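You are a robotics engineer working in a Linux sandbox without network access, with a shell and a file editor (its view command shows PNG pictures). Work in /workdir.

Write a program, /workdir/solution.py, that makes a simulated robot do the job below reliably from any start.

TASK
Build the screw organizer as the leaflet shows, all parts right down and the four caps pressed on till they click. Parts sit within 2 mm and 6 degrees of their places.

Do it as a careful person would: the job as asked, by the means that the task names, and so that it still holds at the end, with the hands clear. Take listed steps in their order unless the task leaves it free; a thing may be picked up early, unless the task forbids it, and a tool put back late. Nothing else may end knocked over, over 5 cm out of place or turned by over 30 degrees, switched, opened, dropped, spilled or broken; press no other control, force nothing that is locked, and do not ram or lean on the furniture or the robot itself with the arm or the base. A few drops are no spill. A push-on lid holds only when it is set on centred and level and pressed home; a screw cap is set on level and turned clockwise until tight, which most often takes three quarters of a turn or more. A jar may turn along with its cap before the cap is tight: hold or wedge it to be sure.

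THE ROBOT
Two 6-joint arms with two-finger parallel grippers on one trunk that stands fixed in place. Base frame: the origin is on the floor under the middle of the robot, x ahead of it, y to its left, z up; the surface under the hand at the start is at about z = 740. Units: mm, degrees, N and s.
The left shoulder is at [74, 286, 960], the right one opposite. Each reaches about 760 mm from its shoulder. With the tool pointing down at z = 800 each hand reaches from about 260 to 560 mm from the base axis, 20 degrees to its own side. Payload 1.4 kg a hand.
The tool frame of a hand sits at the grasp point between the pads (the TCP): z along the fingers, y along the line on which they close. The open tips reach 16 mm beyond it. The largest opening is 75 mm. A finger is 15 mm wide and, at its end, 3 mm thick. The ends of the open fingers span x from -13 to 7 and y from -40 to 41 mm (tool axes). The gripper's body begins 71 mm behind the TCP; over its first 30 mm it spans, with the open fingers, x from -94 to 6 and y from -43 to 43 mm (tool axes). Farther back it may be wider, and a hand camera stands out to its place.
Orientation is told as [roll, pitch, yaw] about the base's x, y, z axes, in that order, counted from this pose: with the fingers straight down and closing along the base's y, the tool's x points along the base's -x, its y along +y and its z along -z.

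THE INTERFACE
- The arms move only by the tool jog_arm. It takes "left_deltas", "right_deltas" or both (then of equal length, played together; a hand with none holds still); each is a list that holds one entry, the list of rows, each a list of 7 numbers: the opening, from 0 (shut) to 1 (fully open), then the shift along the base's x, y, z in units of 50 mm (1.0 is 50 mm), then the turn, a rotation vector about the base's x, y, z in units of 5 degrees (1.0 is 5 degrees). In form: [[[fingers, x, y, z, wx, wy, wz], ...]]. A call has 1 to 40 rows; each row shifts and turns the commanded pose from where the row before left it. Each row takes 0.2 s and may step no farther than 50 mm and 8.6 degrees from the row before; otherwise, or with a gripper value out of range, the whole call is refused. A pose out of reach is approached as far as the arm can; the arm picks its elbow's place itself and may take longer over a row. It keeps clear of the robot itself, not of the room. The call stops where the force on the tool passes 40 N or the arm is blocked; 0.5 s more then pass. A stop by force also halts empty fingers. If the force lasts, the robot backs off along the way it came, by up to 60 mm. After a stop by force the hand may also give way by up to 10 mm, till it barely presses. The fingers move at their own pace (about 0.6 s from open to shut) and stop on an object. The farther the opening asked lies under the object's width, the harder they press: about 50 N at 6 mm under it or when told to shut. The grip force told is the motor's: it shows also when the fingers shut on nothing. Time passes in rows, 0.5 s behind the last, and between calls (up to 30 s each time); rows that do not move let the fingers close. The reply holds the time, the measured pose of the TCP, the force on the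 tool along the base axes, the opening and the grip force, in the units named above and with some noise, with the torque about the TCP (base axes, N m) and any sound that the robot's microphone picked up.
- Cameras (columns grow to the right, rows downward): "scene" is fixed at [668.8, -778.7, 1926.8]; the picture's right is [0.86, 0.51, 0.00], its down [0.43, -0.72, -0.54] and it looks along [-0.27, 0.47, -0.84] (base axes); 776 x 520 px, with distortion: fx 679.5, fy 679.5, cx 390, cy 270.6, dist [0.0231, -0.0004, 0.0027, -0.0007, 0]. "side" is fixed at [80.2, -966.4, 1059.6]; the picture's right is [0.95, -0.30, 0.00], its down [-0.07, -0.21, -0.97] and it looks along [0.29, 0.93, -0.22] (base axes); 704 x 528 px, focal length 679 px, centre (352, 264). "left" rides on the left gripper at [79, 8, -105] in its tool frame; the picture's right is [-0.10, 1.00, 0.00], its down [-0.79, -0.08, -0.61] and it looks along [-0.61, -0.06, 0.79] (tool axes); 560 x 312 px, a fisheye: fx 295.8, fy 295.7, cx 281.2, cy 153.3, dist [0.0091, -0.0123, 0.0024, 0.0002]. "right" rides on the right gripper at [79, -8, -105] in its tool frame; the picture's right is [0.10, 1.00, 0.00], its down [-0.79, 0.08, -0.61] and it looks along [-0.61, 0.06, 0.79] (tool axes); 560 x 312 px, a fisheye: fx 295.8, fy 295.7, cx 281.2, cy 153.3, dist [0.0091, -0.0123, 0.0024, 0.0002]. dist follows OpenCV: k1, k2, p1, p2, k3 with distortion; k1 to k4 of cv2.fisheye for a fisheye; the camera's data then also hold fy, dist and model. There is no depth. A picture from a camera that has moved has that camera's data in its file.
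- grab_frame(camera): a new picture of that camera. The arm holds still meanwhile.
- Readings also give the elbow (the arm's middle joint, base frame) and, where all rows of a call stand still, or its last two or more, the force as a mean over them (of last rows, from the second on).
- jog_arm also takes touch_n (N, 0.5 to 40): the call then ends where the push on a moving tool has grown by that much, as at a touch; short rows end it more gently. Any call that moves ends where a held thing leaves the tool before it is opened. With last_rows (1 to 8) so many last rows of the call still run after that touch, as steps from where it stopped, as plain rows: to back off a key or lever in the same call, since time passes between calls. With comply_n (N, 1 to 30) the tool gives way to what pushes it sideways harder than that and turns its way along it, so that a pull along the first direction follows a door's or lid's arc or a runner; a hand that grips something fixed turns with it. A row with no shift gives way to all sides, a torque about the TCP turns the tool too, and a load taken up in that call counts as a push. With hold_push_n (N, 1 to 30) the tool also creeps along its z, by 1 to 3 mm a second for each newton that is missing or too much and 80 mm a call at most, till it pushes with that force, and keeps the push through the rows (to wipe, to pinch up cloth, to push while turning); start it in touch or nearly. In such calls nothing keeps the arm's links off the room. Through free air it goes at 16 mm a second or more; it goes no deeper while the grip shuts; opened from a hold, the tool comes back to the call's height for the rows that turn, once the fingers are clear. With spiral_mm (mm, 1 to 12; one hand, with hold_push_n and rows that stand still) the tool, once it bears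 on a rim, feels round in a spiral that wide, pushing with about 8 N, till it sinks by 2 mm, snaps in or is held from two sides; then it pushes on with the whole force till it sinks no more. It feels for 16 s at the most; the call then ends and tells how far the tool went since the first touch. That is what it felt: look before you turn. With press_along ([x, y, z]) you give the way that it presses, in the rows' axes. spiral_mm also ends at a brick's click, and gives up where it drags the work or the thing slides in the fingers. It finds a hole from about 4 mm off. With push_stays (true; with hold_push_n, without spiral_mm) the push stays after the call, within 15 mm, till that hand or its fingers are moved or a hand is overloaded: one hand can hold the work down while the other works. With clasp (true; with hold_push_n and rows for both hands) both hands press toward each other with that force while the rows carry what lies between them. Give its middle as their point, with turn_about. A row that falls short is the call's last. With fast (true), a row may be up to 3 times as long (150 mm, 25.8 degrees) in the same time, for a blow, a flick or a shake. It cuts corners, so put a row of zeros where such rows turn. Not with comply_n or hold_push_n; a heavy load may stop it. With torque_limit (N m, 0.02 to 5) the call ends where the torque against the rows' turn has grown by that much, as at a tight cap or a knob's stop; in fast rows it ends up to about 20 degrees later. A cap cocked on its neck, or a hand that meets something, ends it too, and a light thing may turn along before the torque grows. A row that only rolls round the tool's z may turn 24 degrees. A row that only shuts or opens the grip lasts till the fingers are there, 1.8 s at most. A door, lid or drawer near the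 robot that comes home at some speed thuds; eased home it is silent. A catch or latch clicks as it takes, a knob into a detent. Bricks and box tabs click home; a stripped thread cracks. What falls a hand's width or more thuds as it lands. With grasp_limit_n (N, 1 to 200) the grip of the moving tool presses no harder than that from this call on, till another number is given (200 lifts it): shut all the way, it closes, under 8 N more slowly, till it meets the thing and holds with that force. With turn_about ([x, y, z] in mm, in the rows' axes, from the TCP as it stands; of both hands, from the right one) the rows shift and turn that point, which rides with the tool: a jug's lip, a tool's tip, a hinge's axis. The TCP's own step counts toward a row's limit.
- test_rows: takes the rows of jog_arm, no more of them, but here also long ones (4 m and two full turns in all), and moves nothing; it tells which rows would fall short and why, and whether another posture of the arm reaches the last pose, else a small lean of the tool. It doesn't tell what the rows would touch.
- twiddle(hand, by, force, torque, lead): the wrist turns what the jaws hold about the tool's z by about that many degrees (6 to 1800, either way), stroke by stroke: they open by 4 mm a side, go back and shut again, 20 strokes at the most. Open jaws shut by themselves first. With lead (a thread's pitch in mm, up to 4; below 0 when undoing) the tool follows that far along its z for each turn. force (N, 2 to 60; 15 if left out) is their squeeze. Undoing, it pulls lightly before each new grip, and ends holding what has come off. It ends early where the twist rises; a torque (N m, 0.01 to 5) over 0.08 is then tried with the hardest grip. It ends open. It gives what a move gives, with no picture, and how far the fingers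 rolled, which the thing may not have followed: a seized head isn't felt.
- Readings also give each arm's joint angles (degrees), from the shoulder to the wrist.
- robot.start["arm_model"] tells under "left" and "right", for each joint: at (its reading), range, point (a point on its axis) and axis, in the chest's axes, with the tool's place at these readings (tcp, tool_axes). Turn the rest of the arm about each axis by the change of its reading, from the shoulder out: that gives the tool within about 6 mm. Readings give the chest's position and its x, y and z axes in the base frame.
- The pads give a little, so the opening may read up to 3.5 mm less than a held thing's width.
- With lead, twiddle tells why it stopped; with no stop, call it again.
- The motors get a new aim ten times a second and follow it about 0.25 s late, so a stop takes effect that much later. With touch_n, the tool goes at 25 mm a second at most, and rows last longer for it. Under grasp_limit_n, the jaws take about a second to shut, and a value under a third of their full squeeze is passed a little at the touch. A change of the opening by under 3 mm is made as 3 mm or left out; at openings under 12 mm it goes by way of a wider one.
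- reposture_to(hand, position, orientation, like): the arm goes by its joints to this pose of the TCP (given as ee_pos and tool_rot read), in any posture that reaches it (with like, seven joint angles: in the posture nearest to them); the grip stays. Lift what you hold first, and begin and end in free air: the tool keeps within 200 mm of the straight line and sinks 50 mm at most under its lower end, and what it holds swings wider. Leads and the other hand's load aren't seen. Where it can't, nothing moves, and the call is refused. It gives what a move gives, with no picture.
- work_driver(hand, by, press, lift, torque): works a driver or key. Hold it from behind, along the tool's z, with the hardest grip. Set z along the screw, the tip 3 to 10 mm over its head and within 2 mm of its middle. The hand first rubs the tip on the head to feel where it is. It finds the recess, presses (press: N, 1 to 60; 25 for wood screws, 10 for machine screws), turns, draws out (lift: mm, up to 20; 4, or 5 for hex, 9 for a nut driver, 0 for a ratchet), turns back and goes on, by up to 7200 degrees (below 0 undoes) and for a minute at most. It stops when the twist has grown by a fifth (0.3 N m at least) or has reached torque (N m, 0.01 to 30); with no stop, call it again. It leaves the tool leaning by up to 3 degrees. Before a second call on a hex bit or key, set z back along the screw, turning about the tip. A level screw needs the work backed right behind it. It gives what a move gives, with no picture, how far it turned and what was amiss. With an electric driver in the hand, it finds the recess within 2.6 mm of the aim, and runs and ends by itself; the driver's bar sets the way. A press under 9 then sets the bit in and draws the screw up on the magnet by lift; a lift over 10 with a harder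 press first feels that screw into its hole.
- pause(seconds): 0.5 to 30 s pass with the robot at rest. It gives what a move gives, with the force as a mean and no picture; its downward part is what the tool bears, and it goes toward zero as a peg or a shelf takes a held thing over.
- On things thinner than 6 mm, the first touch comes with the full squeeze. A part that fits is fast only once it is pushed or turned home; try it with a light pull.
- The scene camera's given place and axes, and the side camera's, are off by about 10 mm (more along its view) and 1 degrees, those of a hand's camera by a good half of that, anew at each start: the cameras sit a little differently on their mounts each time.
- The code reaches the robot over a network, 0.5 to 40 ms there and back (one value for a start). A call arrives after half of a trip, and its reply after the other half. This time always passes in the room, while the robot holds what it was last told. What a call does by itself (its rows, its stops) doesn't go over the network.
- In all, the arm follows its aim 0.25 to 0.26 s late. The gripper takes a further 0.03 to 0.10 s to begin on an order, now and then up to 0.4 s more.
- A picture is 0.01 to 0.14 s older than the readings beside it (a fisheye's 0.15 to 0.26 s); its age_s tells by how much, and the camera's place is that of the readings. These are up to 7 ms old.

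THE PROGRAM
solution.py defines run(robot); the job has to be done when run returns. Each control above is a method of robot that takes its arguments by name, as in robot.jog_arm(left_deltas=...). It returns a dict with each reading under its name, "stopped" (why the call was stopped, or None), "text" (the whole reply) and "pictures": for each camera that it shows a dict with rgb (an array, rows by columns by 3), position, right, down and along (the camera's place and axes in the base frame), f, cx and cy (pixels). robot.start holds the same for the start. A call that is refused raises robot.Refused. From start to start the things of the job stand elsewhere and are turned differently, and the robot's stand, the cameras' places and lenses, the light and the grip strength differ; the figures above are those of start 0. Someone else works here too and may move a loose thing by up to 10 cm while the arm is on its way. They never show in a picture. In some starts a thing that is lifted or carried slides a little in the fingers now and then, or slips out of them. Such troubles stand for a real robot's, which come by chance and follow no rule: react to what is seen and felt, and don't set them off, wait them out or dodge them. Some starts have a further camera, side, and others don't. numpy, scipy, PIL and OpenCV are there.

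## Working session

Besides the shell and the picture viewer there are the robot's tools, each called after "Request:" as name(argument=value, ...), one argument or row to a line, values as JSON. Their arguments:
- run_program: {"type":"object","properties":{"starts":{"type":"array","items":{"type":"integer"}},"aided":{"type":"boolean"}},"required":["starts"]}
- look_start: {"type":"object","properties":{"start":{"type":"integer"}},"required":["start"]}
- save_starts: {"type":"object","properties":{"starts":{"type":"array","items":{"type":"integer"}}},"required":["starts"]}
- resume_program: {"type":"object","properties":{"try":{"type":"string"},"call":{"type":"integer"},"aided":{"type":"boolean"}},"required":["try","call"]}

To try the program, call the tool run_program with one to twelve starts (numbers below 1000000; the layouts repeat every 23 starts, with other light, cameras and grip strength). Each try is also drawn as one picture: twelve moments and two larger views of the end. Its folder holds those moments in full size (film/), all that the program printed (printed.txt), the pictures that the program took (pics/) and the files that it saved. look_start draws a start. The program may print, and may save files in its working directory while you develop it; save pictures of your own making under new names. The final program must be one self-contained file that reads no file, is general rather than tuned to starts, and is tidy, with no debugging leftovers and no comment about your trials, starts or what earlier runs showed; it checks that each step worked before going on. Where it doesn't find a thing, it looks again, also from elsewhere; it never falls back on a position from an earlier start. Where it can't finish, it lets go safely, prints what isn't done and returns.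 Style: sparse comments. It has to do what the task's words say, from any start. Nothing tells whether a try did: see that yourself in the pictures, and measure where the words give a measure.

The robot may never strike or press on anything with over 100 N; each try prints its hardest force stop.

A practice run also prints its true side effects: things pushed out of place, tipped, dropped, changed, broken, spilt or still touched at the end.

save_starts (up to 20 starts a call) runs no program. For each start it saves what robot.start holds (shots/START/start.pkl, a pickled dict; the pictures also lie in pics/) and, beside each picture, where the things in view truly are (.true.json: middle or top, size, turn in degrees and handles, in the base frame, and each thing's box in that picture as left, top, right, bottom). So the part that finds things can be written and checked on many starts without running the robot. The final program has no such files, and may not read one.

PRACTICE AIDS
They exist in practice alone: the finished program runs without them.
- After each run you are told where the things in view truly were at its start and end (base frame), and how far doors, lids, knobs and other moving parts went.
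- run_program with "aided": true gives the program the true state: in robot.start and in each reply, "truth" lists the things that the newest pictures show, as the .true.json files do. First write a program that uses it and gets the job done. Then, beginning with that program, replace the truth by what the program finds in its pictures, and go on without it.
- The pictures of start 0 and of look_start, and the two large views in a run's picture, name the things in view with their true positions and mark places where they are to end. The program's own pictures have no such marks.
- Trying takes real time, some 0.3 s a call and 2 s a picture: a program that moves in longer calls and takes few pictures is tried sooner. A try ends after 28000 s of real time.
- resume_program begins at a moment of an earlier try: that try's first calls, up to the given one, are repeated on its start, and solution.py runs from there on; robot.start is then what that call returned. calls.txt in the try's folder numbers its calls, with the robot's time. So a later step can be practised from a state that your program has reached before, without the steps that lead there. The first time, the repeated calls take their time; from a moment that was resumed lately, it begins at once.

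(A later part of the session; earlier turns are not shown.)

View /workdir/v/a.png

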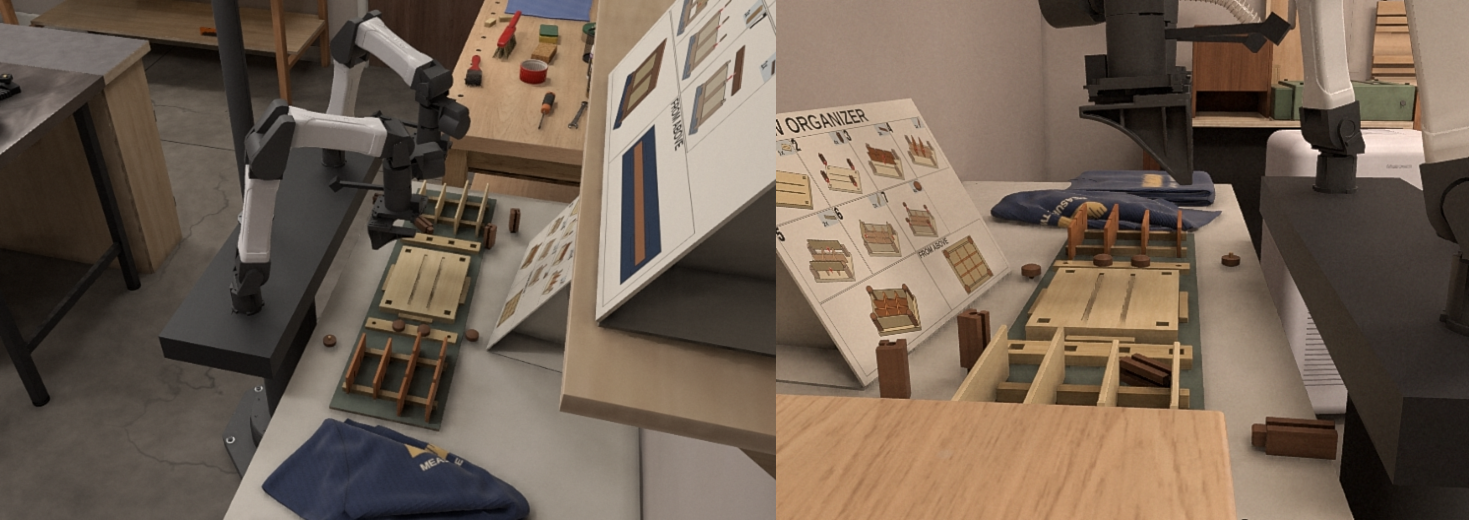

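```bash
cd /workdir && wc -l src/*.py && cat src/a_geom.py src/b_models.py src/d_arm.py
```

```text
   266 src/a_geom.py
   179 src/b_models.py
   333 src/c_vision.py
   404 src/d_arm.py
   183 src/e_scene.py
   165 src/f_find.py
   201 src/g_room.py
   304 src/h_plan.py
   113 src/j_look.py
   177 src/k_handle.py
   242 src/m_insert.py
   216 src/p_main.py
  2783 total
"""Builds the screw organizer in the leaflet's order: posts, long dividers, cross dividers, walls, caps.

Positions are in the kit's frame: its origin lies on the table under the middle of the base, with z up.
"""
import collections
import contextlib
import functools
import itertools

import cv2
import numpy as np
from scipy.linalg import block_diag
from scipy.optimize import linear_sum_assignment
from scipy.spatial import ConvexHull, cKDTree
from scipy.spatial.transform import Rotation

cv2.setNumThreads(1)

DEG = np.pi / 180
X, Y, Z = np.eye(3)
SIGNS = (-1, 1)
RANDOM = np.random.default_rng(0)


# ---------------------------------------------------------------- poses

def norm(v, **kw):
    return np.sqrt(np.square(v).sum(-1, **kw))


def unit(v):
    return v / (norm(v, keepdims=True) + 1e-12)


def pose(p=(0, 0, 0), w=(0, 0, 0)):
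    """4x4 pose(s) from position(s) and rotation vector(s)."""
    p, w = np.broadcast_arrays(np.asarray(p, float), np.asarray(w, float))
    T = np.zeros(p.shape[:-1] + (4, 4))
    T[..., :3, :3] = Rotation.from_rotvec(np.array(w).reshape(-1, 3)).as_matrix().reshape(p.shape + (3,))
    T[..., :3, 3] = p
    T[..., 3, 3] = 1
    return T


def shift(axis, mm):
    return pose(np.multiply.outer(mm, axis))


def turn(axis, degrees):
    return pose(w=np.multiply.outer(np.asarray(degrees) * DEG, axis))


def frame(y, z, p):
    """Pose(s) at p with the given z axis and the y axis nearest to y."""
    y, z, p = np.broadcast_arrays(y, unit(np.asarray(z, float)), p)
    x = unit(np.cross(y, z))
    T = pose(p)
    T[..., :3, :3] = np.stack([x, np.cross(z, x), z], -1)
    return T


def inv(T):
    out = np.zeros_like(T)
    out[..., :3, :3] = np.swapaxes(T[..., :3, :3], -1, -2)
    out[..., :3, 3] = -np.einsum('...ij,...j->...i', out[..., :3, :3], T[..., :3, 3])
    out[..., 3, 3] = 1
    return out


def move(T, points):
    return points @ np.swapaxes(T[..., :3, :3], -1, -2) + (T[:3, 3] if T.ndim == 2 else T[..., None, :3, 3])


def gap(A, B):
    """Shift and rotation vector that take pose B to pose A, in the outer axes."""
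    R = A[..., :3, :3] @ np.swapaxes(B[..., :3, :3], -1, -2)
    w = Rotation.from_matrix(R.reshape(-1, 3, 3)).as_rotvec().reshape(R.shape[:-1])
    return np.concatenate([A[..., :3, 3] - B[..., :3, 3], w], -1)


def nudge(T, d):
    """The inverse of gap: T shifted by d[:3] and turned about its own origin by d[3:]."""
    d = np.asarray(d, float)
    out = pose(w=d[..., 3:]) @ T
    out[..., :3, 3] = T[..., :3, 3] + d[..., :3]
    return out


def apart(A, B):
    d = gap(A, B)
    return norm(d[..., :3]), norm(d[..., 3:]) / DEG


def spread(mm, degrees, T=np.eye(4)):
    """Covariance of a pose change, from its standard deviations in the axes of T."""
    R = np.kron(np.eye(2), T[:3, :3])
    return R * np.r_[np.broadcast_to(mm, 3), np.broadcast_to(degrees, 3) * DEG] ** 2 @ R.T


def grid(*axes):
    return np.stack(np.meshgrid(*axes, indexing='ij'), -1).reshape(-1, len(axes)).astype(float)


def batches(items, size):
    return [items[k:k + size] for k in range(0, len(items), size)]


def products(A, B):
    return (A[:, None] @ B[None]).reshape(-1, 4, 4)


# ---------------------------------------------------------------- solids

TABLE, MAT, PINE, CHERRY, WALNUT, BLACK, UNKNOWN = range(7)
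TABLE_TOP = np.array([[-200, -430], [175, 440]])


class Piece:
    """A convex piece of a solid; a cut one is taken out of the others."""

    def __init__(self, corners, material, cut=False, round_side=False):
        self.corners = np.array(corners, float)
        self.material, self.cut, self.round_side = material, cut, round_side
        hull = ConvexHull(self.corners)
        _, first, face = np.unique(np.round(hull.equations, 4) + 0.0, axis=0, return_index=True, return_inverse=True)
        face = face.ravel()
        self.normals, self.offsets = hull.equations[first, :3], -hull.equations[first, 3]
        self.triangles, self.facing = self.corners[hull.simplices], hull.equations[:, :3]
        self.lines = sorted({tuple(sorted(np.delete(hull.simplices[i], k))) for i in range(len(face)) for k in range(3)
                             if face[hull.neighbors[i, k]] != face[i]})

    def holds(self, points, margin=0):
        return (points @ self.normals.T < self.offsets + margin).all(-1)

    def span(self, origin, rays):
        """Where the rays enter and leave the piece, and through which faces."""
        rate = self.normals.astype(np.float32) @ rays.T
        rate[rate == 0] = 1e-12
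        t = (self.offsets - self.normals @ origin).astype(np.float32)[:, None] / rate
        near, far = np.where(rate < 0, t, -np.inf), np.where(rate > 0, t, np.inf)
        return near.max(0), far.min(0), near, far


def box(xs, ys, zs, material, cut=False):
    return Piece(list(itertools.product(xs, ys, zs)), material, cut)


def rod(x, y, radii, zs, material, cut=False):
    n = 32 if np.max(radii) > 8 else 16
    rings = zip(np.broadcast_to(radii, len(zs)) / (1 - (np.pi / n) ** 2 / 3), zs)
    return Piece([(x + r * np.cos(a), y + r * np.sin(a), z) for r, z in rings for a in np.arange(n) * 2 * np.pi / n],
                 material, cut, True)


def span(half, centre=0):
    return centre - half, centre + half


class Solid:
    def __init__(self, *pieces):
        self.adds = [p for p in pieces if not p.cut]
        self.cuts = [p for p in pieces if p.cut]
        self.corners = np.vstack([p.corners for p in self.adds])
        self.low, self.high = self.corners.min(0), self.corners.max(0)
        self.centre, self.radius = (self.low + self.high) / 2, norm(self.high - self.low) / 2

    def holds(self, points, margin=0):
        inside = np.any([p.holds(points, margin) for p in self.adds], 0)
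        for p in self.cuts:
            inside &= ~p.holds(points, -margin)
        return inside

    @functools.lru_cache(None)
    def skin(self, step):
        """Points about a step apart all over the solid, corners first."""
        points = [self.corners]
        for a, b, c in np.vstack([p.triangles for p in self.adds]):
            n = int(max(norm(b - a), norm(c - a), norm(c - b)) / step * 1.5) + 2
            u = grid(*[np.linspace(0, 1, n)] * 2)
            points.append(a + u[u.sum(1) < 1.001] @ np.array([b - a, c - a]))
        points = np.vstack(points)
        return points[np.unique(np.round(points / step), axis=0, return_index=True)[1]]

    @functools.lru_cache(None)
    def patches(self, count):
        """Points that share out the main material's surface evenly, with their area vectors."""
        pieces = [p for p in self.adds if p.material == self.adds[0].material]
        a, b, c = np.vstack([p.triangles for p in pieces]).transpose(1, 0, 2)
        area = norm(np.cross(b - a, c - a)) / 2
        k = np.arange(count) + 0.5
        i = np.searchsorted(np.cumsum(area), k / count * area.sum())
        u, v = np.sqrt(k * 0.7548777 % 1)[:, None], (k * 0.5698403 % 1)[:, None]
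        points, facing = a[i] + u * (b[i] - a[i] + v * (c[i] - b[i])), np.vstack([p.facing for p in pieces])[i]
        outside = ~self.holds(points + 0.2 * facing)
        return points[outside], facing[outside] * area.sum() / count

    def edges(self):
        """A point for each millimetre of true edge: position, direction, rank for thinning, if on a round side, edge."""
        points, ways, soft, edge = [], [], [], []
        for piece in self.adds + self.cuts:
            for a, b in piece.corners[np.array(piece.lines)]:
                n = max(1, int(round(norm(b - a))))
                points.append(a + np.outer((np.arange(n) + 0.5) / n, b - a))
                ways.append(np.tile(unit(b - a), (n, 1)))
                soft.append(np.full(n, piece.round_side and abs(unit(b - a)[2]) > 0.1))
                edge.append(np.full(n, len(edge) - len(edge) % (6 if piece.round_side and n < 4 else 1)))
        points, ways, soft, edge = map(np.concatenate, (points, ways, soft, edge))
        u = unit(np.cross(ways, np.where(abs(ways[:, 2:]) > 0.9, X, Z)))
        v = np.cross(ways, u)
        count = sum(self.holds(points + 0.2 * (np.cos(a) * u + np.sin(a) * v)).astype(int)
                    for a in (np.arange(8) + 0.5) * np.pi / 4)
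        keep = (count % 4 != 0) | soft | (self.adds[0].material == BLACK)
        rank = np.arange(len(points)) * 0.6180339887 % 1
        return points[keep], ways[keep], rank[keep], soft[keep], edge[keep]

    def cast(self, origin, rays):
        """Depth of the first hit of each ray, its material, its normal and whether it lies in a recess."""
        n = len(rays)
        depth, material = np.full(n, np.inf, np.float32), np.zeros(n, int)
        normal, recess = np.zeros((n, 3), np.float32), np.zeros(n, bool)
        cuts = None
        for piece in self.adds:
            t, end, near, _ = piece.span(origin, rays)
            i = np.flatnonzero((t < end) & (t > 0) & (t < depth))
            if not len(i):
                continue
            t, end, face, deep = t[i], end[i], piece.normals[near[:, i].argmax(0)], np.zeros(len(i), bool)
            if cuts is None:
                cuts = [p.span(origin, rays) for p in self.cuts]
            for p, (t0, t1, _, far) in zip(self.cuts, cuts):
                k = np.flatnonzero((t0[i] <= t + 0.01) & (t < t1[i]))
                t[k], face[k], deep[k] = t1[i[k]], -p.normals[far[:, i[k]].argmin(0)], True
            ok = (t < end - 0.01) & (t < depth[i])
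            i = i[ok]
            depth[i], material[i], normal[i], recess[i] = t[ok], piece.material, face[ok], deep[ok]
        return depth, material, normal, recess


class Body:
    def __init__(self, solid, T=np.eye(4)):
        self.solid, self.T = solid, T


class Hits:
    """What a bundle of rays from one point meets first among some bodies and the table."""

    def __init__(self, bodies, origin, rays):
        n = len(rays)
        self.depth = np.where(rays[:, 2] < -1e-3, -origin[2] / np.minimum(rays[:, 2], -1e-3), 1e5)
        spot = origin[:2] + rays[:, :2] * self.depth[:, None]
        self.material = np.where(((spot > TABLE_TOP[0]) & (spot < TABLE_TOP[1])).all(1), TABLE, UNKNOWN)
        self.normal = np.tile(Z, (n, 1))
        self.recess, self.body = np.zeros(n, bool), np.full(n, -1)
        for k, body in enumerate(bodies):
            to = move(body.T, body.solid.centre) - origin
            excess = to @ to - body.solid.radius ** 2
            i = np.flatnonzero(rays @ to > np.sqrt(excess)) if excess > 0 else np.arange(n)
            if not len(i):
                continue
            R = body.T[:3, :3]
            depth, material, normal, recess = body.solid.cast((origin - body.T[:3, 3]) @ R, np.float32(rays[i] @ R))
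            ok = depth < self.depth[i]
            i = i[ok]
            self.depth[i], self.material[i], self.recess[i], self.body[i] = depth[ok], material[ok], recess[ok], k
            self.normal[i] = normal[ok] @ R.T


# ---------------------------------------------------------------- the gripper, in its tool frame

def finger(sign, *sections):
    """A finger with its pad at y = 0, from cross-sections (z, x from, x to, y from, y to)."""
    rings = [[(x, sign * y, z) for x in (x0, x1) for y in (y0, y1)] for z, x0, x1, y0, y1 in sections]
    return Solid(*[Piece(a + b, BLACK) for a, b in zip(rings, rings[1:])])


FULL_OPEN = 75
FINGER_SEEN = {s: finger(s, (12.7, -5.7, 7.15, -0.4, 1.85), (-14.85, -31.2, 7.95, 0.85, 6.4),
                         (-55.1, -61.7, 8.45, 2.4, 22.65), (-62, -61.7, 8.45, 2.4, 22.65)) for s in SIGNS}
FINGER = {s: finger(s, (16, -6, 6, 0, 3), (-15, -33, 8, 0, 6.5), (-40, -60, 8, 2, 17), (-53, -94, 8, 2, 22),
                    (-64, -94, 8, 2, 23)) for s in SIGNS}
PAD = np.array([p for p in grid(np.arange(-29, 7, 2), [0], np.arange(-13, 16, 2)) if FINGER[1].holds(p + 0.5 * Y)])
PALM = Solid(box((-96, 8), span(50), (-86, -64), BLACK), box((-97, -14), span(31), (-104, -86), BLACK),
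             box((-75, -14), span(31), (-195, -104), BLACK), box((-14, 70), span(15), (-131, -113), BLACK),
             Piece([(x, y, z) for x, z in ((89, -97), (69, -113), (85, -134), (105, -118)) for y in span(22)], BLACK))
LINKS = (Solid(box(span(38), span(38), (-20, 295), UNKNOWN)),
         Solid(Piece([(x, y, z) for x, z in ((-92, -10), (36, -30), (-40, 270), (36, 270)) for y in span(38)], UNKNOWN)),
         Solid(box((-95, -28), span(33), span(33), BLACK), box((-85, 34), span(36), (-105, -30), BLACK)))


def gripper(T, opening, fingers=FINGER):
    return [Body(fingers[s], T @ shift(Y, s * opening / 2)) for s in SIGNS] + [Body(PALM, T)]


def finger_points(opening):
    """Points on both fingers, for one opening or several."""
    return np.concatenate([FINGER[s].skin(6) + np.multiply.outer(s * opening / 2, Y)[..., None, :] for s in SIGNS], -2)


# ---------------------------------------------------------------- the kit

MAT_Z, BASE_Z, GROOVE_Z = 9, 27, 23
STOCK = (-87, -29, 29, 87)
CORNERS = ((-70, -100), (70, -100), (70, 100), (-70, 100))
GROOVE_X, NOTCH_Y, RACK_Y, HOLDER_Y, RACK_DEPTH = 22.5, 33.2, 310, 168, 13.8


def fixed_kit():
    def block(xs, ys, top, *cuts):
        return Body(Solid(box(xs, ys, (MAT_Z, top), PINE), *cuts))

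    bodies = [Body(Solid(box(span(114.8), span(415), (0, MAT_Z), MAT))),
              block(span(87.8), span(117.8), BASE_Z,
                    *[box(span(7.45, x), span(7.45, y), (BASE_Z - 13, BASE_Z), PINE, True) for x, y in CORNERS],
                    *[box(span(3.8, s * GROOVE_X), span(96.5), (GROOVE_Z, BASE_Z), PINE, True) for s in SIGNS]),
              block(span(103.7), span(17.8, HOLDER_Y), 22,
                    *[box(span(8.1, x), span(8.1, HOLDER_Y), (MAT_Z, 22), PINE, True) for x in STOCK]),
              block(span(103.7), span(15, -HOLDER_Y), 19,
                    *[rod(x, -HOLDER_Y, 4.5, (MAT_Z, 19), PINE, True) for x in STOCK])]
    for s in SIGNS:
        bodies += [block(span(5, s * 95), span(49.2), 16.2), block(span(39.3), span(5, s * 125), 16.2)]
        for y in (RACK_Y + s * 45, -RACK_Y + s * 54):
            bodies.append(block(span(99.8), span(6.8, y), 22.8,
                                *[box(span(4.2, x), span(6.8, y), (MAT_Z, 22.8), PINE, True) for x in STOCK]))
    return bodies


KIT = fixed_kit()


def on_base(T):
    return abs(T[0, 3]) < 90 and abs(T[1, 3]) < 120


def lowest(solid, T):
    return move(T, solid.corners)[..., 2].min(-1)


def on_table(part):
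    return lowest(part.solid, part.T) < MAT_Z / 2


class Kind:
    """A kind of part; twins are the turns that leave it looking the same.

    On its way into a site it passes rims at the given heights, where its keys must be in line with its
    mates to within play (along and across).
< truncated lines 362-572 >
...int angles for tool poses, good to a millimetre or two."""
        q = self.chain.solve(inv(self.stand) @ T, least_bend)
        return q - self._offsets(q, self.x)

    def solve(self, T):
        aim = T
        for _ in range(4):
            q = self.rough(aim, 13 * DEG)
            aim = nudge(aim, gap(T, self.tool(q)))
        return q

    def predict(self, measure):
        """A pose as a function of the state: its value, covariance and Jacobian."""
        steps = np.maximum(self.sd.ravel(), 1e-6) * 1e-3
        poses = measure(self.x + np.vstack([0 * steps, np.diag(steps)]).reshape(-1, *self.x.shape))
        J = (gap(poses[1:], poses[0]) / steps[:, None]).T
        cov = J @ self.P @ J.T
        return poses[0], cov + np.diag(np.diag(cov)) * 0.05 ** 2 + spread(0.12, 0.02), J

    def update(self, T, cov, J, fit):
        pull = np.linalg.inv(cov)
        gain = self.P @ J.T @ pull
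        self.x = self.x + (gain @ gap(fit.T, T)).reshape(self.x.shape)
        self.P = self.P - gain @ (cov - fit.cov) @ gain.T
        self.P = (self.P + self.P.T) / 2

    def slide(self, offset):
        self.kit = self.kit @ offset
        self.P = self.P + np.diag((self.sd * np.r_[0.1, [0.02] * 5, 1][:, None]).ravel() ** 2)

    def drift(self, travel):
        keep = np.ones_like(self.x)
        keep[6] = 0.9 * np.exp(-abs(travel) / (8 * DEG))
        self.x = self.x * keep
        keep = keep.ravel()
        self.P = self.P * np.outer(keep, keep) + np.diag((1 - keep ** 2 + 0.002 ** 2) * self.sd.ravel() ** 2)


# ---------------------------------------------------------------- driving one arm

PLAY = np.array([.18, .07, .035, .05, .1, .08]) * DEG
FRICTION = np.array([.38, .2, .15, .62, .66, .75]) * DEG
FRICTION_PER_LOAD = np.array([0, .125, .125, .2, .65, 0]) * DEG
BIAS_PER_LOAD = np.array([0, -.022, -.03, -.04, -.43, 0]) * DEG
LAG = np.array([.06, .06, .06, .18, .14, .14])
PULSE_START = np.array([.24, .72, .7, .48, .42, .38]) * DEG
PULSE_YIELD = np.array([.54, .67, .85, .51, .5, .49])
PULSE_SCATTER = np.array([.08, .17, .25, .14, .08, .08]) * DEG
STIFFNESS = np.array([80, 80, 80, 10, 10, 10])
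SHOULDER_JOINT = np.eye(6)[1]
ROW_S, ROW_MM, ROW_DEG = 0.2, 48, 8.3
ROW_UNIT, ROW_GRAIN = np.repeat([50, 5 * DEG], 3), np.repeat([0.1, 0.01 * DEG], 3)


class Arm:
    """Joint-space control through jog_arm.

    read is what the motors tell, q the links' angles behind the play, and aim what was commanded. To move a
    joint, its aim is set past its friction; at rest the aim lies where friction holds the joint fast.
    """

    def __init__(self, robot, hand):
        start = robot.start
        self.robot, self.hand, self.side = robot, hand, 1 if hand == 'left' else -1
        self.chain = Chain(start['arm_model'][hand], start['chest position'], -self.side)
        self.lens = View(start['pictures'][hand])
        self.model = Calibration(self.chain, inv(read_pose(start, hand)) @ self.lens.told)
        self.read = self._motors(start)
        self.q, self.aim, self.command = self.read.copy(), self.read.copy(), None
        self.bias, self.friction = self.unhindered = np.zeros(6), FRICTION
        self.opening = self.asked = min(start[hand + '_opening'], FULL_OPEN)
        self.part = self.grip = self.planned = self.width = self.other = None
        self.clicks = self.misses = 0
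        self.anchored = False

    @property
    def tool(self):
        return self.model.tool(self.q)

    @property
    def gape(self):
        return max(self.opening, self.asked)

    def bodies(self, q=None):
        links = self.model.links(self.q if q is None else q)
        return gripper(links[3], self.opening, FINGER_SEEN) + [Body(s, T) for s, T in zip(LINKS, links)]

    def points(self, q, opening):
        """Points on the fingers, on the rest of the hand with the wrist, and on the arm, at postures q."""
        upper, fore, wrist, tool = self.model.links(q)
        return (move(tool, finger_points(opening)),
                np.concatenate([move(tool, PALM.skin(12)), move(wrist, LINKS[2].skin(24))], -2),
                np.concatenate([move(upper, LINKS[0].skin(36)), move(fore, LINKS[1].skin(36))], -2))

    def _motors(self, reply):
        """The motors' angles that agree best with the rounded pose and joint readings."""
        T = read_pose(reply, self.hand)
        q = self.chain.solve(T)
        joints = (np.delete(reply[self.hand + '_joint angles'], 2) - self.chain.zero) * self.chain.sign * DEG
        J = slopes(lambda q: gap(self.chain.tool(q), T) / np.repeat([1, DEG], 3), q) * DEG
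        return q + np.linalg.solve(J.T @ J + np.eye(6), np.clip(joints - q, -0.3 * DEG, 0.3 * DEG))

    def take(self, read, path=()):
        """Takes a new reading, reached by way of the given motor angles."""
        before = self.q
        for row in [*path, read]:
            self.q = np.clip(self.q, row - PLAY, row + PLAY)
        self.read = read
        if len(path):
            self.model.drift(self.q - before)
        if self.part is not None:
            self.part.T = self.tool @ self.grip

    def _lead(self, q, way):
        """How far the aim lies from the motors' angles q while they move that way, or rest (way 0)."""
        load = self.chain.load(q)
        return self.bias + BIAS_PER_LOAD * load + way * (self.friction + FRICTION_PER_LOAD * abs(load))

    def _learn(self, missing, way):
        missing = np.clip(missing, -0.6 * DEG, 0.6 * DEG)
        self.bias = np.clip(self.bias + 0.1 * missing, -0.6 * DEG, 0.6 * DEG)
        self.friction = np.clip(self.friction + 0.08 * missing * way, FRICTION - 0.3 * DEG, FRICTION + 0.4 * DEG)

    def _row(self, T):
        """The row to a commanded pose, rounded as the robot rounds it, so that no error adds up."""
        step = np.round(gap(T, self.command) / ROW_GRAIN) * ROW_GRAIN
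        self.command = nudge(self.command, step)
        return [float(self.asked / FULL_OPEN), *(step / ROW_UNIT).tolist()]

    def _anchor(self):
        """Sets the robot's commanded pose to where the arm is, as rows tell only changes of it."""
        T = self.chain.tool(self.read)
        place, angles = T[:3, 3].round(1), Rotation.from_matrix(T[:3, :3] * FLIP).as_euler('xyz', degrees=True).round(1)
        self.aim, self.command = self.read, told_pose(place, angles)
        try:
            self.robot.reposture_to(hand=self.hand, position=place.tolist(), orientation=angles.tolist())
            self.anchored = True
        except self.robot.Refused as refusal:
            note('ANCHOR', refusal)

    def send(self, aims):
        """Commands a list of joint aims, one to a row, splitting rows that are too long. Gives the new reading."""
        if not self.anchored:
            self._anchor()
        rows, last = [], self.aim
        for aim in np.clip(aims, self.chain.low + 0.01, self.chain.high - 0.01):
            mm, degrees = apart(self.chain.tool(aim), self.chain.tool(last))
            n = int(max(mm / ROW_MM, degrees / ROW_DEG)) + 1
            rows += list(last + np.outer(np.arange(1, n + 1) / n, aim - last))
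            last = aim
        for batch in batches(np.array(rows), 40):
            deltas = [[self._row(T) for T in self.chain.tool(batch)]]
            self.anchored = False
            reply = self.robot.jog_arm(**{self.hand + '_deltas': deltas})
            self.aim = batch[-1]
            self.clicks += 'snap' in reply['text'] or 'click' in reply['text']
            for arm in (self, self.other):
                arm.opening = reply[arm.hand + '_opening']
            self.other.take(self.other._motors(reply))
            self.force = np.array(reply.get(self.hand + '_mean force', reply[self.hand + '_ft_force']))
            extra = [l for l in reply['text'].split('\n') if not l.startswith(('left_', 'right_', 'chest', 'time_s')) and 'joints allow' not in l]
            if extra: note('TEXT', self.hand, extra)
            if reply['stopped'] or 'short by' in reply['text']:
                self.aim = self._motors(reply)
                self.take(self.aim, [self.aim])
                raise Stopped(f'the {self.hand} arm was stopped: {reply["stopped"] or "out of reach"}')
            self.anchored = True
        return self._motors(reply)

    def follow(self, path, free=True):
        """Moves the links along joint angles, one to a row. Unless free, the tool may meet something."""
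        path = np.where(abs(np.asarray(path) - self.q).max(0) < 0.1 * DEG, self.q, path)
        steps = np.diff(np.vstack([self.q, path]), axis=0)
        ways = np.array(list(itertools.accumulate(np.sign(steps.round(7)), lambda old, new: np.where(new, new, old))))
        motors = np.where(ways, path + ways * PLAY, self.read)
        aims = motors + self._lead(path, ways) + LAG / ROW_S * np.vstack([steps[1:] + steps[:-1], 0 * steps[:1]]) / 2
        far = (abs(motors - self.read).max(0) > 0.6 * DEG) & free
        read = self.send([*aims, aims[-1], aims[-1]] + [motors[-1] + self._lead(path[-1], 0)] * free)
        self._learn(far * (motors[-1] - read), ways[-1])
        self.take(read, np.where(far, motors + read - motors[-1], read))

    def travel(self, waypoints):
        """A smooth move through joint waypoints."""
        dense = interpolate([self.q, *waypoints], 1.0)
        tool = self.chain.tool(dense)
        mm, degrees = apart(tool[1:], tool[:-1])
        rows = np.r_[0, np.cumsum(np.max([mm / 40, degrees / 7.5, abs(np.diff(dense, axis=0)).max(1) / (9 * DEG)], 0))]
        self.bias, self.friction = self.unhindered
        self.follow(resample(dense, rows, ease(int(rows[-1] + 2.5)) * rows[-1]))
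        note('    travel', self.hand, (self.q - dense[-1]) / DEG, self.bias / DEG, (self.friction - FRICTION) / DEG)
        if abs(self.q - dense[-1]).max() / DEG > 2.5 + 1 / (dense[-1, 2] - KINK):
            raise Trouble(f'the {self.hand} arm was held up')
        self.unhindered = self.bias, self.friction

    def line(self, T, speed=50, free=True):
        """A straight move of the tool to the pose T; tells whether it got there."""
        d = gap(T, self.tool)
        n = int(max(norm(d[:3]) / speed, norm(d[3:]) / DEG / 15) / ROW_S + 2.5)
        self.bias, self.friction = self.unhindered
        self.follow(self.model.solve(nudge(self.tool, np.outer(ease(n), d))), free)
        if free: note('    line', self.hand, gap(self.tool, T)[:3])
        return apart(self.tool, T)[0] < 6 + 2.5 / (self.q[2] - KINK)

    def pulse(self, step):
        """A small step of some joints, by a short push past their friction."""
        way, before = np.sign(step), self.read
        wanted = np.where(way, self.q + step + way * PLAY - before, 0)
        push = before + self._lead(before, way) + way * PULSE_START + wanted / PULSE_YIELD
        read = self.send([push, before + wanted + self._lead(before, 0)])
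        stuck = (read - before) * way < 0.03 * DEG
        self._learn(abs(way) * (wanted + before - read) / PULSE_YIELD + stuck * way * 0.15 * DEG, way)
        self.take(read, [read])

    def trim(self, errors, tries):
        """Small steps of as few joints as will do, until all errors(tool pose) are under 1 or nearly as small as they get."""
        for count in range(tries):
            error = errors(self.tool)
            worst, options = abs(error).max(), []
            A = slopes(lambda q: errors(self.model.tool(q)), self.q)
            for use in grid(*[(0, 1)] * 6)[1:]:
                step = -np.linalg.solve((A * use).T @ (A * use) + np.eye(6) / DEG ** 2, (A * use).T @ error)
                scatter = norm(A.T) * use * (PULSE_SCATTER + 0.2 * abs(step))
                left = norm(A @ step + error) ** 2
                if left < 0.7 * error @ error:
                    options.append((left + scatter @ scatter, step))
            expected, step = min(options, key=lambda option: option[0], default=(np.inf, None))
            if worst < 1 or step is None or worst < 1.9 and expected > 0.9 * error @ error:
                return count
            if abs(step).max() > 0.9 * DEG:
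                self.follow(self.q + np.outer(ease(3), step))
            else:
                self.pulse(step)
            note('   trim', error, step / DEG)
        return tries

    def reach(self, T, speed=50, within=1.0):
        """A straight move that ends within so many millimetres and degrees."""
        if apart(self.tool, T)[0] < 4 or self.line(T, speed):
            self.trim(lambda tool: gap(tool, T) / np.repeat([within, within * DEG], 3), 4)
        if apart(self.tool, T)[0] > within + 4.5:
            raise Trouble(f'the {self.hand} hand has met something')

    def drag(self, T):
        """Moves to a tool pose against friction, by leading the aim on for as long as the tool stays behind."""
        for _ in range(24):
            d = gap(T, self.tool)
            note('  drag', d / np.repeat([1, DEG], 3), gap(self.chain.tool(self.aim), self.chain.tool(self.read))[:3], self.force, self.opening)
            if norm(d[:3]) < 5 or self.opening < 10:
                break
            d[:3] *= min(10 / norm(d[:3]), 0.5)
            self.take(self.send(self.aim + np.outer([0.4, 0.8, 1, 1], self.model.solve(nudge(self.tool, d)) - self.q)))
        self.rest(4)

    def dip(self, angle, free):
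        """Lowers or raises the tool by the shoulder alone, while friction holds all other joints still."""
        self.follow(self.q + np.outer(ease(5), angle * SHOULDER_JOINT), free)

    def press(self, force, point, rows=3):
        """Pushes with a force through a point, by setting the aim as far off as the joints' springs need."""
        local = move(inv(self.tool), point)
        give = slopes(lambda q: move(self.model.tool(q), local[None])[:, 0], self.q).T @ force / 1000 / STIFFNESS
        aim = self.read + give + self._lead(self.read, np.clip(give / (0.5 * DEG), -1, 1))
        self.take(self.send([*(self.aim + np.outer(np.arange(1, rows + 1) / rows, aim - self.aim)), aim, aim]))

    def rest(self, rows=1):
        aim = self.read + self._lead(self.read, 0)
        self.take(self.send(self.aim + np.outer(np.arange(1, rows + 1) / rows, aim - self.aim)))

    def set_fingers(self, opening):
        self.asked = float(np.clip(opening, 0, FULL_OPEN))
        self.take(self.send([self.aim] * 2))


def slopes(function, q):
    values = function(q + np.vstack([np.zeros(6), np.eye(6) * 1e-4]))
    return (values[1:] - values[0]).T / 1e-4


def ease(n):
    """Fractions of a move at the ends of n rows, slow at the start and slower at the end."""
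    speed = np.minimum(np.minimum((np.arange(n) + 1) / 2, (np.arange(n, 0, -1) - 0.4) / 2.6), 1)
    return np.cumsum(speed) / speed.sum()


def resample(path, marks, at):
    return np.stack([np.interp(at, marks, column) for column in np.transpose(path)], 1)


def interpolate(waypoints, degrees):
    lengths = abs(np.diff(waypoints, axis=0)).max(1) / DEG + 1e-6
    marks = np.r_[0, np.cumsum(lengths)]
    return resample(waypoints, marks, np.union1d(np.arange(0, marks[-1], degrees), marks))
```

```bash
cd /workdir && cat src/p_main.py
```

```text
# ---------------------------------------------------------------- the job

PATIENCE = 10
HANDY_X, HAUL = 450, 43


class Builder:
    def __init__(self, robot):
        self.scene = Scene(robot)
        self.mover = Mover(self.scene)
        self.looker, self.planner = Looker(self.scene, self.mover), Planner(self.scene, self.mover)
        self.handler = Handler(self.scene, self.mover)
        self.part = self.site = None
        self.done_before = self.hauls = 0

    def open_sites(self, kind):
        return [site for site in kind.sites if not any(part.site is site for part in self.scene.parts)]

    def carry(self, part, site):
        """Takes a part to a site, through as many hands as it needs. Gives pictures of it as it was let go."""
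        for _ in range(7):
            holds, T = self.planner.holds(part, site)
            if not part.held:
                self.handler.pick(holds[0], part, T)
            elif len(holds) > 1:
                self.handler.hand_over(*holds[:2], self.planner.meetings(part.kind, *holds[:2], 6))
            else:
                return Insertion(self.handler, self.planner, holds[0].arm, site).run()
        raise Trouble(f'the {part.kind.name} does not come to lie right in the hand')

    def locate(self, part, views=()):
        """Finds a part that was let go in or over its site. Gives how high its keys stand."""
        kind, site, others, views = part.kind, part.site, self.scene.bodies(part), list(views)
        rise = max(part.T[2, 3] - site[2, 3], 0)
        middle = shift(Z, -rise / 2) @ part.T
        for look in range(4):
            if look or not views:
                views = views[-2:] + (self.looker.close_up(part, views) or self.scene.shoot(*self.scene.mounts))
            home = refit(part.solid, site, kind.foot(site), kind.slack(site), views, others)
            free = refit(part.solid, middle, middle, spread((0.8, 0.8, 1 + rise / 2), 2), views, others, 2)
            fit = free if free.score > home.score + 0.06 * home.count else home
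            note(' LOCATE', 'home', gap(home.T, site) / np.repeat([1, DEG], 3), 'q %.2f n %d s %.0f' % (home.quality, home.count, home.score),
                 'free', gap(free.T, site) / np.repeat([1, DEG], 3), 'q %.2f n %d s %.0f' % (free.quality, free.count, free.score))
            if fit.quality > (0.52 if fit is home else 0.66) and fit.count > 50:
                break
        if kind is POST:
            rival = max((refit(part.solid, T, T, spread(0.7, 1), views, others) for T in look_alikes(kind, fit.T)), key=lambda fit: fit.score)
            note(' RIVAL', apart(rival.T, fit.T), rival.score - fit.score, fit.count)
            fit = rival if rival.score > fit.score + 12 + 0.06 * fit.count else fit
        off = move(fit.T, kind.keys) - move(site, kind.keys)
        if fit.quality > 0.4:
            part.T = fit.T
        part.certain = fit.quality > 0.4 and norm(off[:, :2]).max() < 6 and fit.T[2, 2] > 0.96
        if not part.certain:
            part.site = None
            raise Trouble(f'the {kind.name} is not in its place')
        return off[:, 2]

    def finish(self, part, views=()):
        """Checks a part that was let go in its site, and pushes it down until it is home."""
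        snaps = part.kind is CAP
        for force in {CAP: (22, 28, 32, None), LONG_DIVIDER: (None,)}.get(part.kind, (5, 10, 18, None)):
            if snaps and self.scene.clicks > part.clicks_before:
                note(' FINAL', '[0]')
                part.T, part.home = part.site, True
                return
            rises = self.locate(part, views)
            if rises.max() < (1.5 if force is None else -np.inf if snaps else 1):
                note(' FINAL', gap(part.T, part.site) / np.repeat([1, DEG], 3))
                part.home = True
                return
            if force:
                along = np.clip((rises - rises.mean()) @ part.kind.keys[:, 0] / 8, -40, 40) * bool(part.kind.stock)
                spot = move(part.T, np.array([along, 0, part.solid.high[2]]))
                views = self.handler.push(*self.planner.poke(part, spot, rises.mean()), rises.mean(), force)
        part.site = None
        raise Trouble(f'the {part.kind.name} does not go down')

    def haul(self, arm, tool, mm):
        self.hauls += 1
        for part in self.scene.loose:
            part.certain &= part.kind is not CAP or apart(part.T, np.array(CAP.stores))[0].min() < 8
        self.handler.haul(arm, tool, mm)
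        self.scene.follow_kit()
        self.take_stock()

    def next_job(self):
        """The part to work on and where it is to go, or None when all are home."""
        scene = self.scene
        unchecked = [part for part in scene.parts if part.site is not None and not part.home]
        if self.part is not None and self.part.held:
            for part in unchecked:
                part.home = self.locate(part).max() < 1.5
            undone = scene.done < self.done_before and self.part.kind.stores
            return self.part, self.planner.free_store(self.part) if undone else self.site
        self.done_before = scene.done
        if unchecked:
            return unchecked[0], unchecked[0].site
        for kind in ORDER:
            sites = self.open_sites(kind)
            if not sites:
                continue
            mm = min(scene.kit[0, 3] - HANDY_X, HAUL + scene.slid[0, 3])
            grip = kind is LONG_DIVIDER and len(sites) == 2 and mm > 12 and self.hauls < 3 and self.planner.haul_grip()
            cap = kind in (POST, LONG_DIVIDER) and self.planner.stray_cap(mm if grip else 0)
            if cap:
                return cap, self.planner.free_store(cap)
            if grip:
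                self.haul(*grip, mm)
                return self.next_job()
            loose = [part for part in scene.loose if part.kind is kind]
            if not loose:
                raise Trouble(f'no {kind.name} is found')
            return self.planner.jobs(kind, loose, sites)[0]

    def step(self):
        """Deals with one more part; tells whether there was one."""
        self.scene.follow_kit()
        job = self.next_job()
        if job is None:
            return False
        part, site = self.part, self.site = job
        views = self.carry(part, site) if part.site is None else []
        if on_base(site):
            self.finish(part, views)
        else:
            self.locate(part, views)
            part.site = None
        self.part = None
        return True

    def get_clear(self):
        """Notes what the hands have lost and raises them off the work."""
        arms = self.scene.arms
        for arm in arms:
            if arm.part is not None:
                with contextlib.suppress(Stopped):
                    arm.rest()
                if arm.opening < arm.width - GIVE:
                    arm.part.held, arm.part.T, arm.part = False, None, None
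        if arms[0].part is arms[1].part is not None:
            self.handler.open(arms[0])
        for arm in sorted(arms, key=lambda arm: arm.part is not None):
            if arm.part is None:
                self.mover.separate(arm)
            else:
                arm.part.held = True
            if self.mover.spare(arm, arm.q[None], NOBODY)[0] < 0:
                self.mover.leave(arm, upward(arm.tool))

    def take_stock(self):
        """Finds out where the kit and all loose parts are."""
        scene = self.scene
        if not scene.mounts and not scene.find_kit():
            for arm in scene.arms:
                self.mover.park(arm)
            raise Trouble('the kit is not found')
        self.get_clear()
        scene.follow_kit()
        for part in scene.loose:
            if not part.certain:
                part.views = []
                self.looker.inspect(part)
        if any(part.T is None for part in scene.parts):
            self.looker.find_missing()
        for part in scene.loose:
            self.planner.enrich(part)

    def blame(self):
        """After a step has failed: the part in work counts it, and loose ones near a hand may have been moved."""
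        if self.part is not None:
            self.part.fails += 1
        for part in self.scene.loose:
            if not part.kind.stock and any(apart(arm.tool, part.T)[0] < 90 for arm in self.scene.arms):
                part.certain = False

    def build(self):
        troubles = collections.Counter()
        while max(troubles.values(), default=0) < PATIENCE:
            try:
                self.take_stock()
                while self.step():
                    pass
                return
            except (Trouble, self.scene.robot.Refused) as trouble:
                note('TROUBLE', trouble)
                print('Trying again:', trouble)
                troubles[self.scene.done] += 1
                self.blame()

    def withdraw(self):
        """Sets down what is still held and takes both hands away."""
        for _ in range(4):
            try:
                self.get_clear()
                for arm in self.scene.arms:
                    if arm.part is not None:
                        self.handler.put_down(arm, self.planner.resting_place(arm))
                for arm in self.scene.arms:
                    self.mover.park(arm)
                return
            except (Trouble, self.scene.robot.Refused) as trouble:
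                print('Withdrawing:', trouble)


def run(robot):
    builder = Builder(robot)
    builder.build()
    builder.withdraw()
    left = collections.Counter(part.kind.name for part in builder.scene.parts if not part.home)
    if left:
        print('Not in place:', ', '.join(f'{count} x {name}' for name, count in left.items()))
    else:
        print('The organizer is built.')
```

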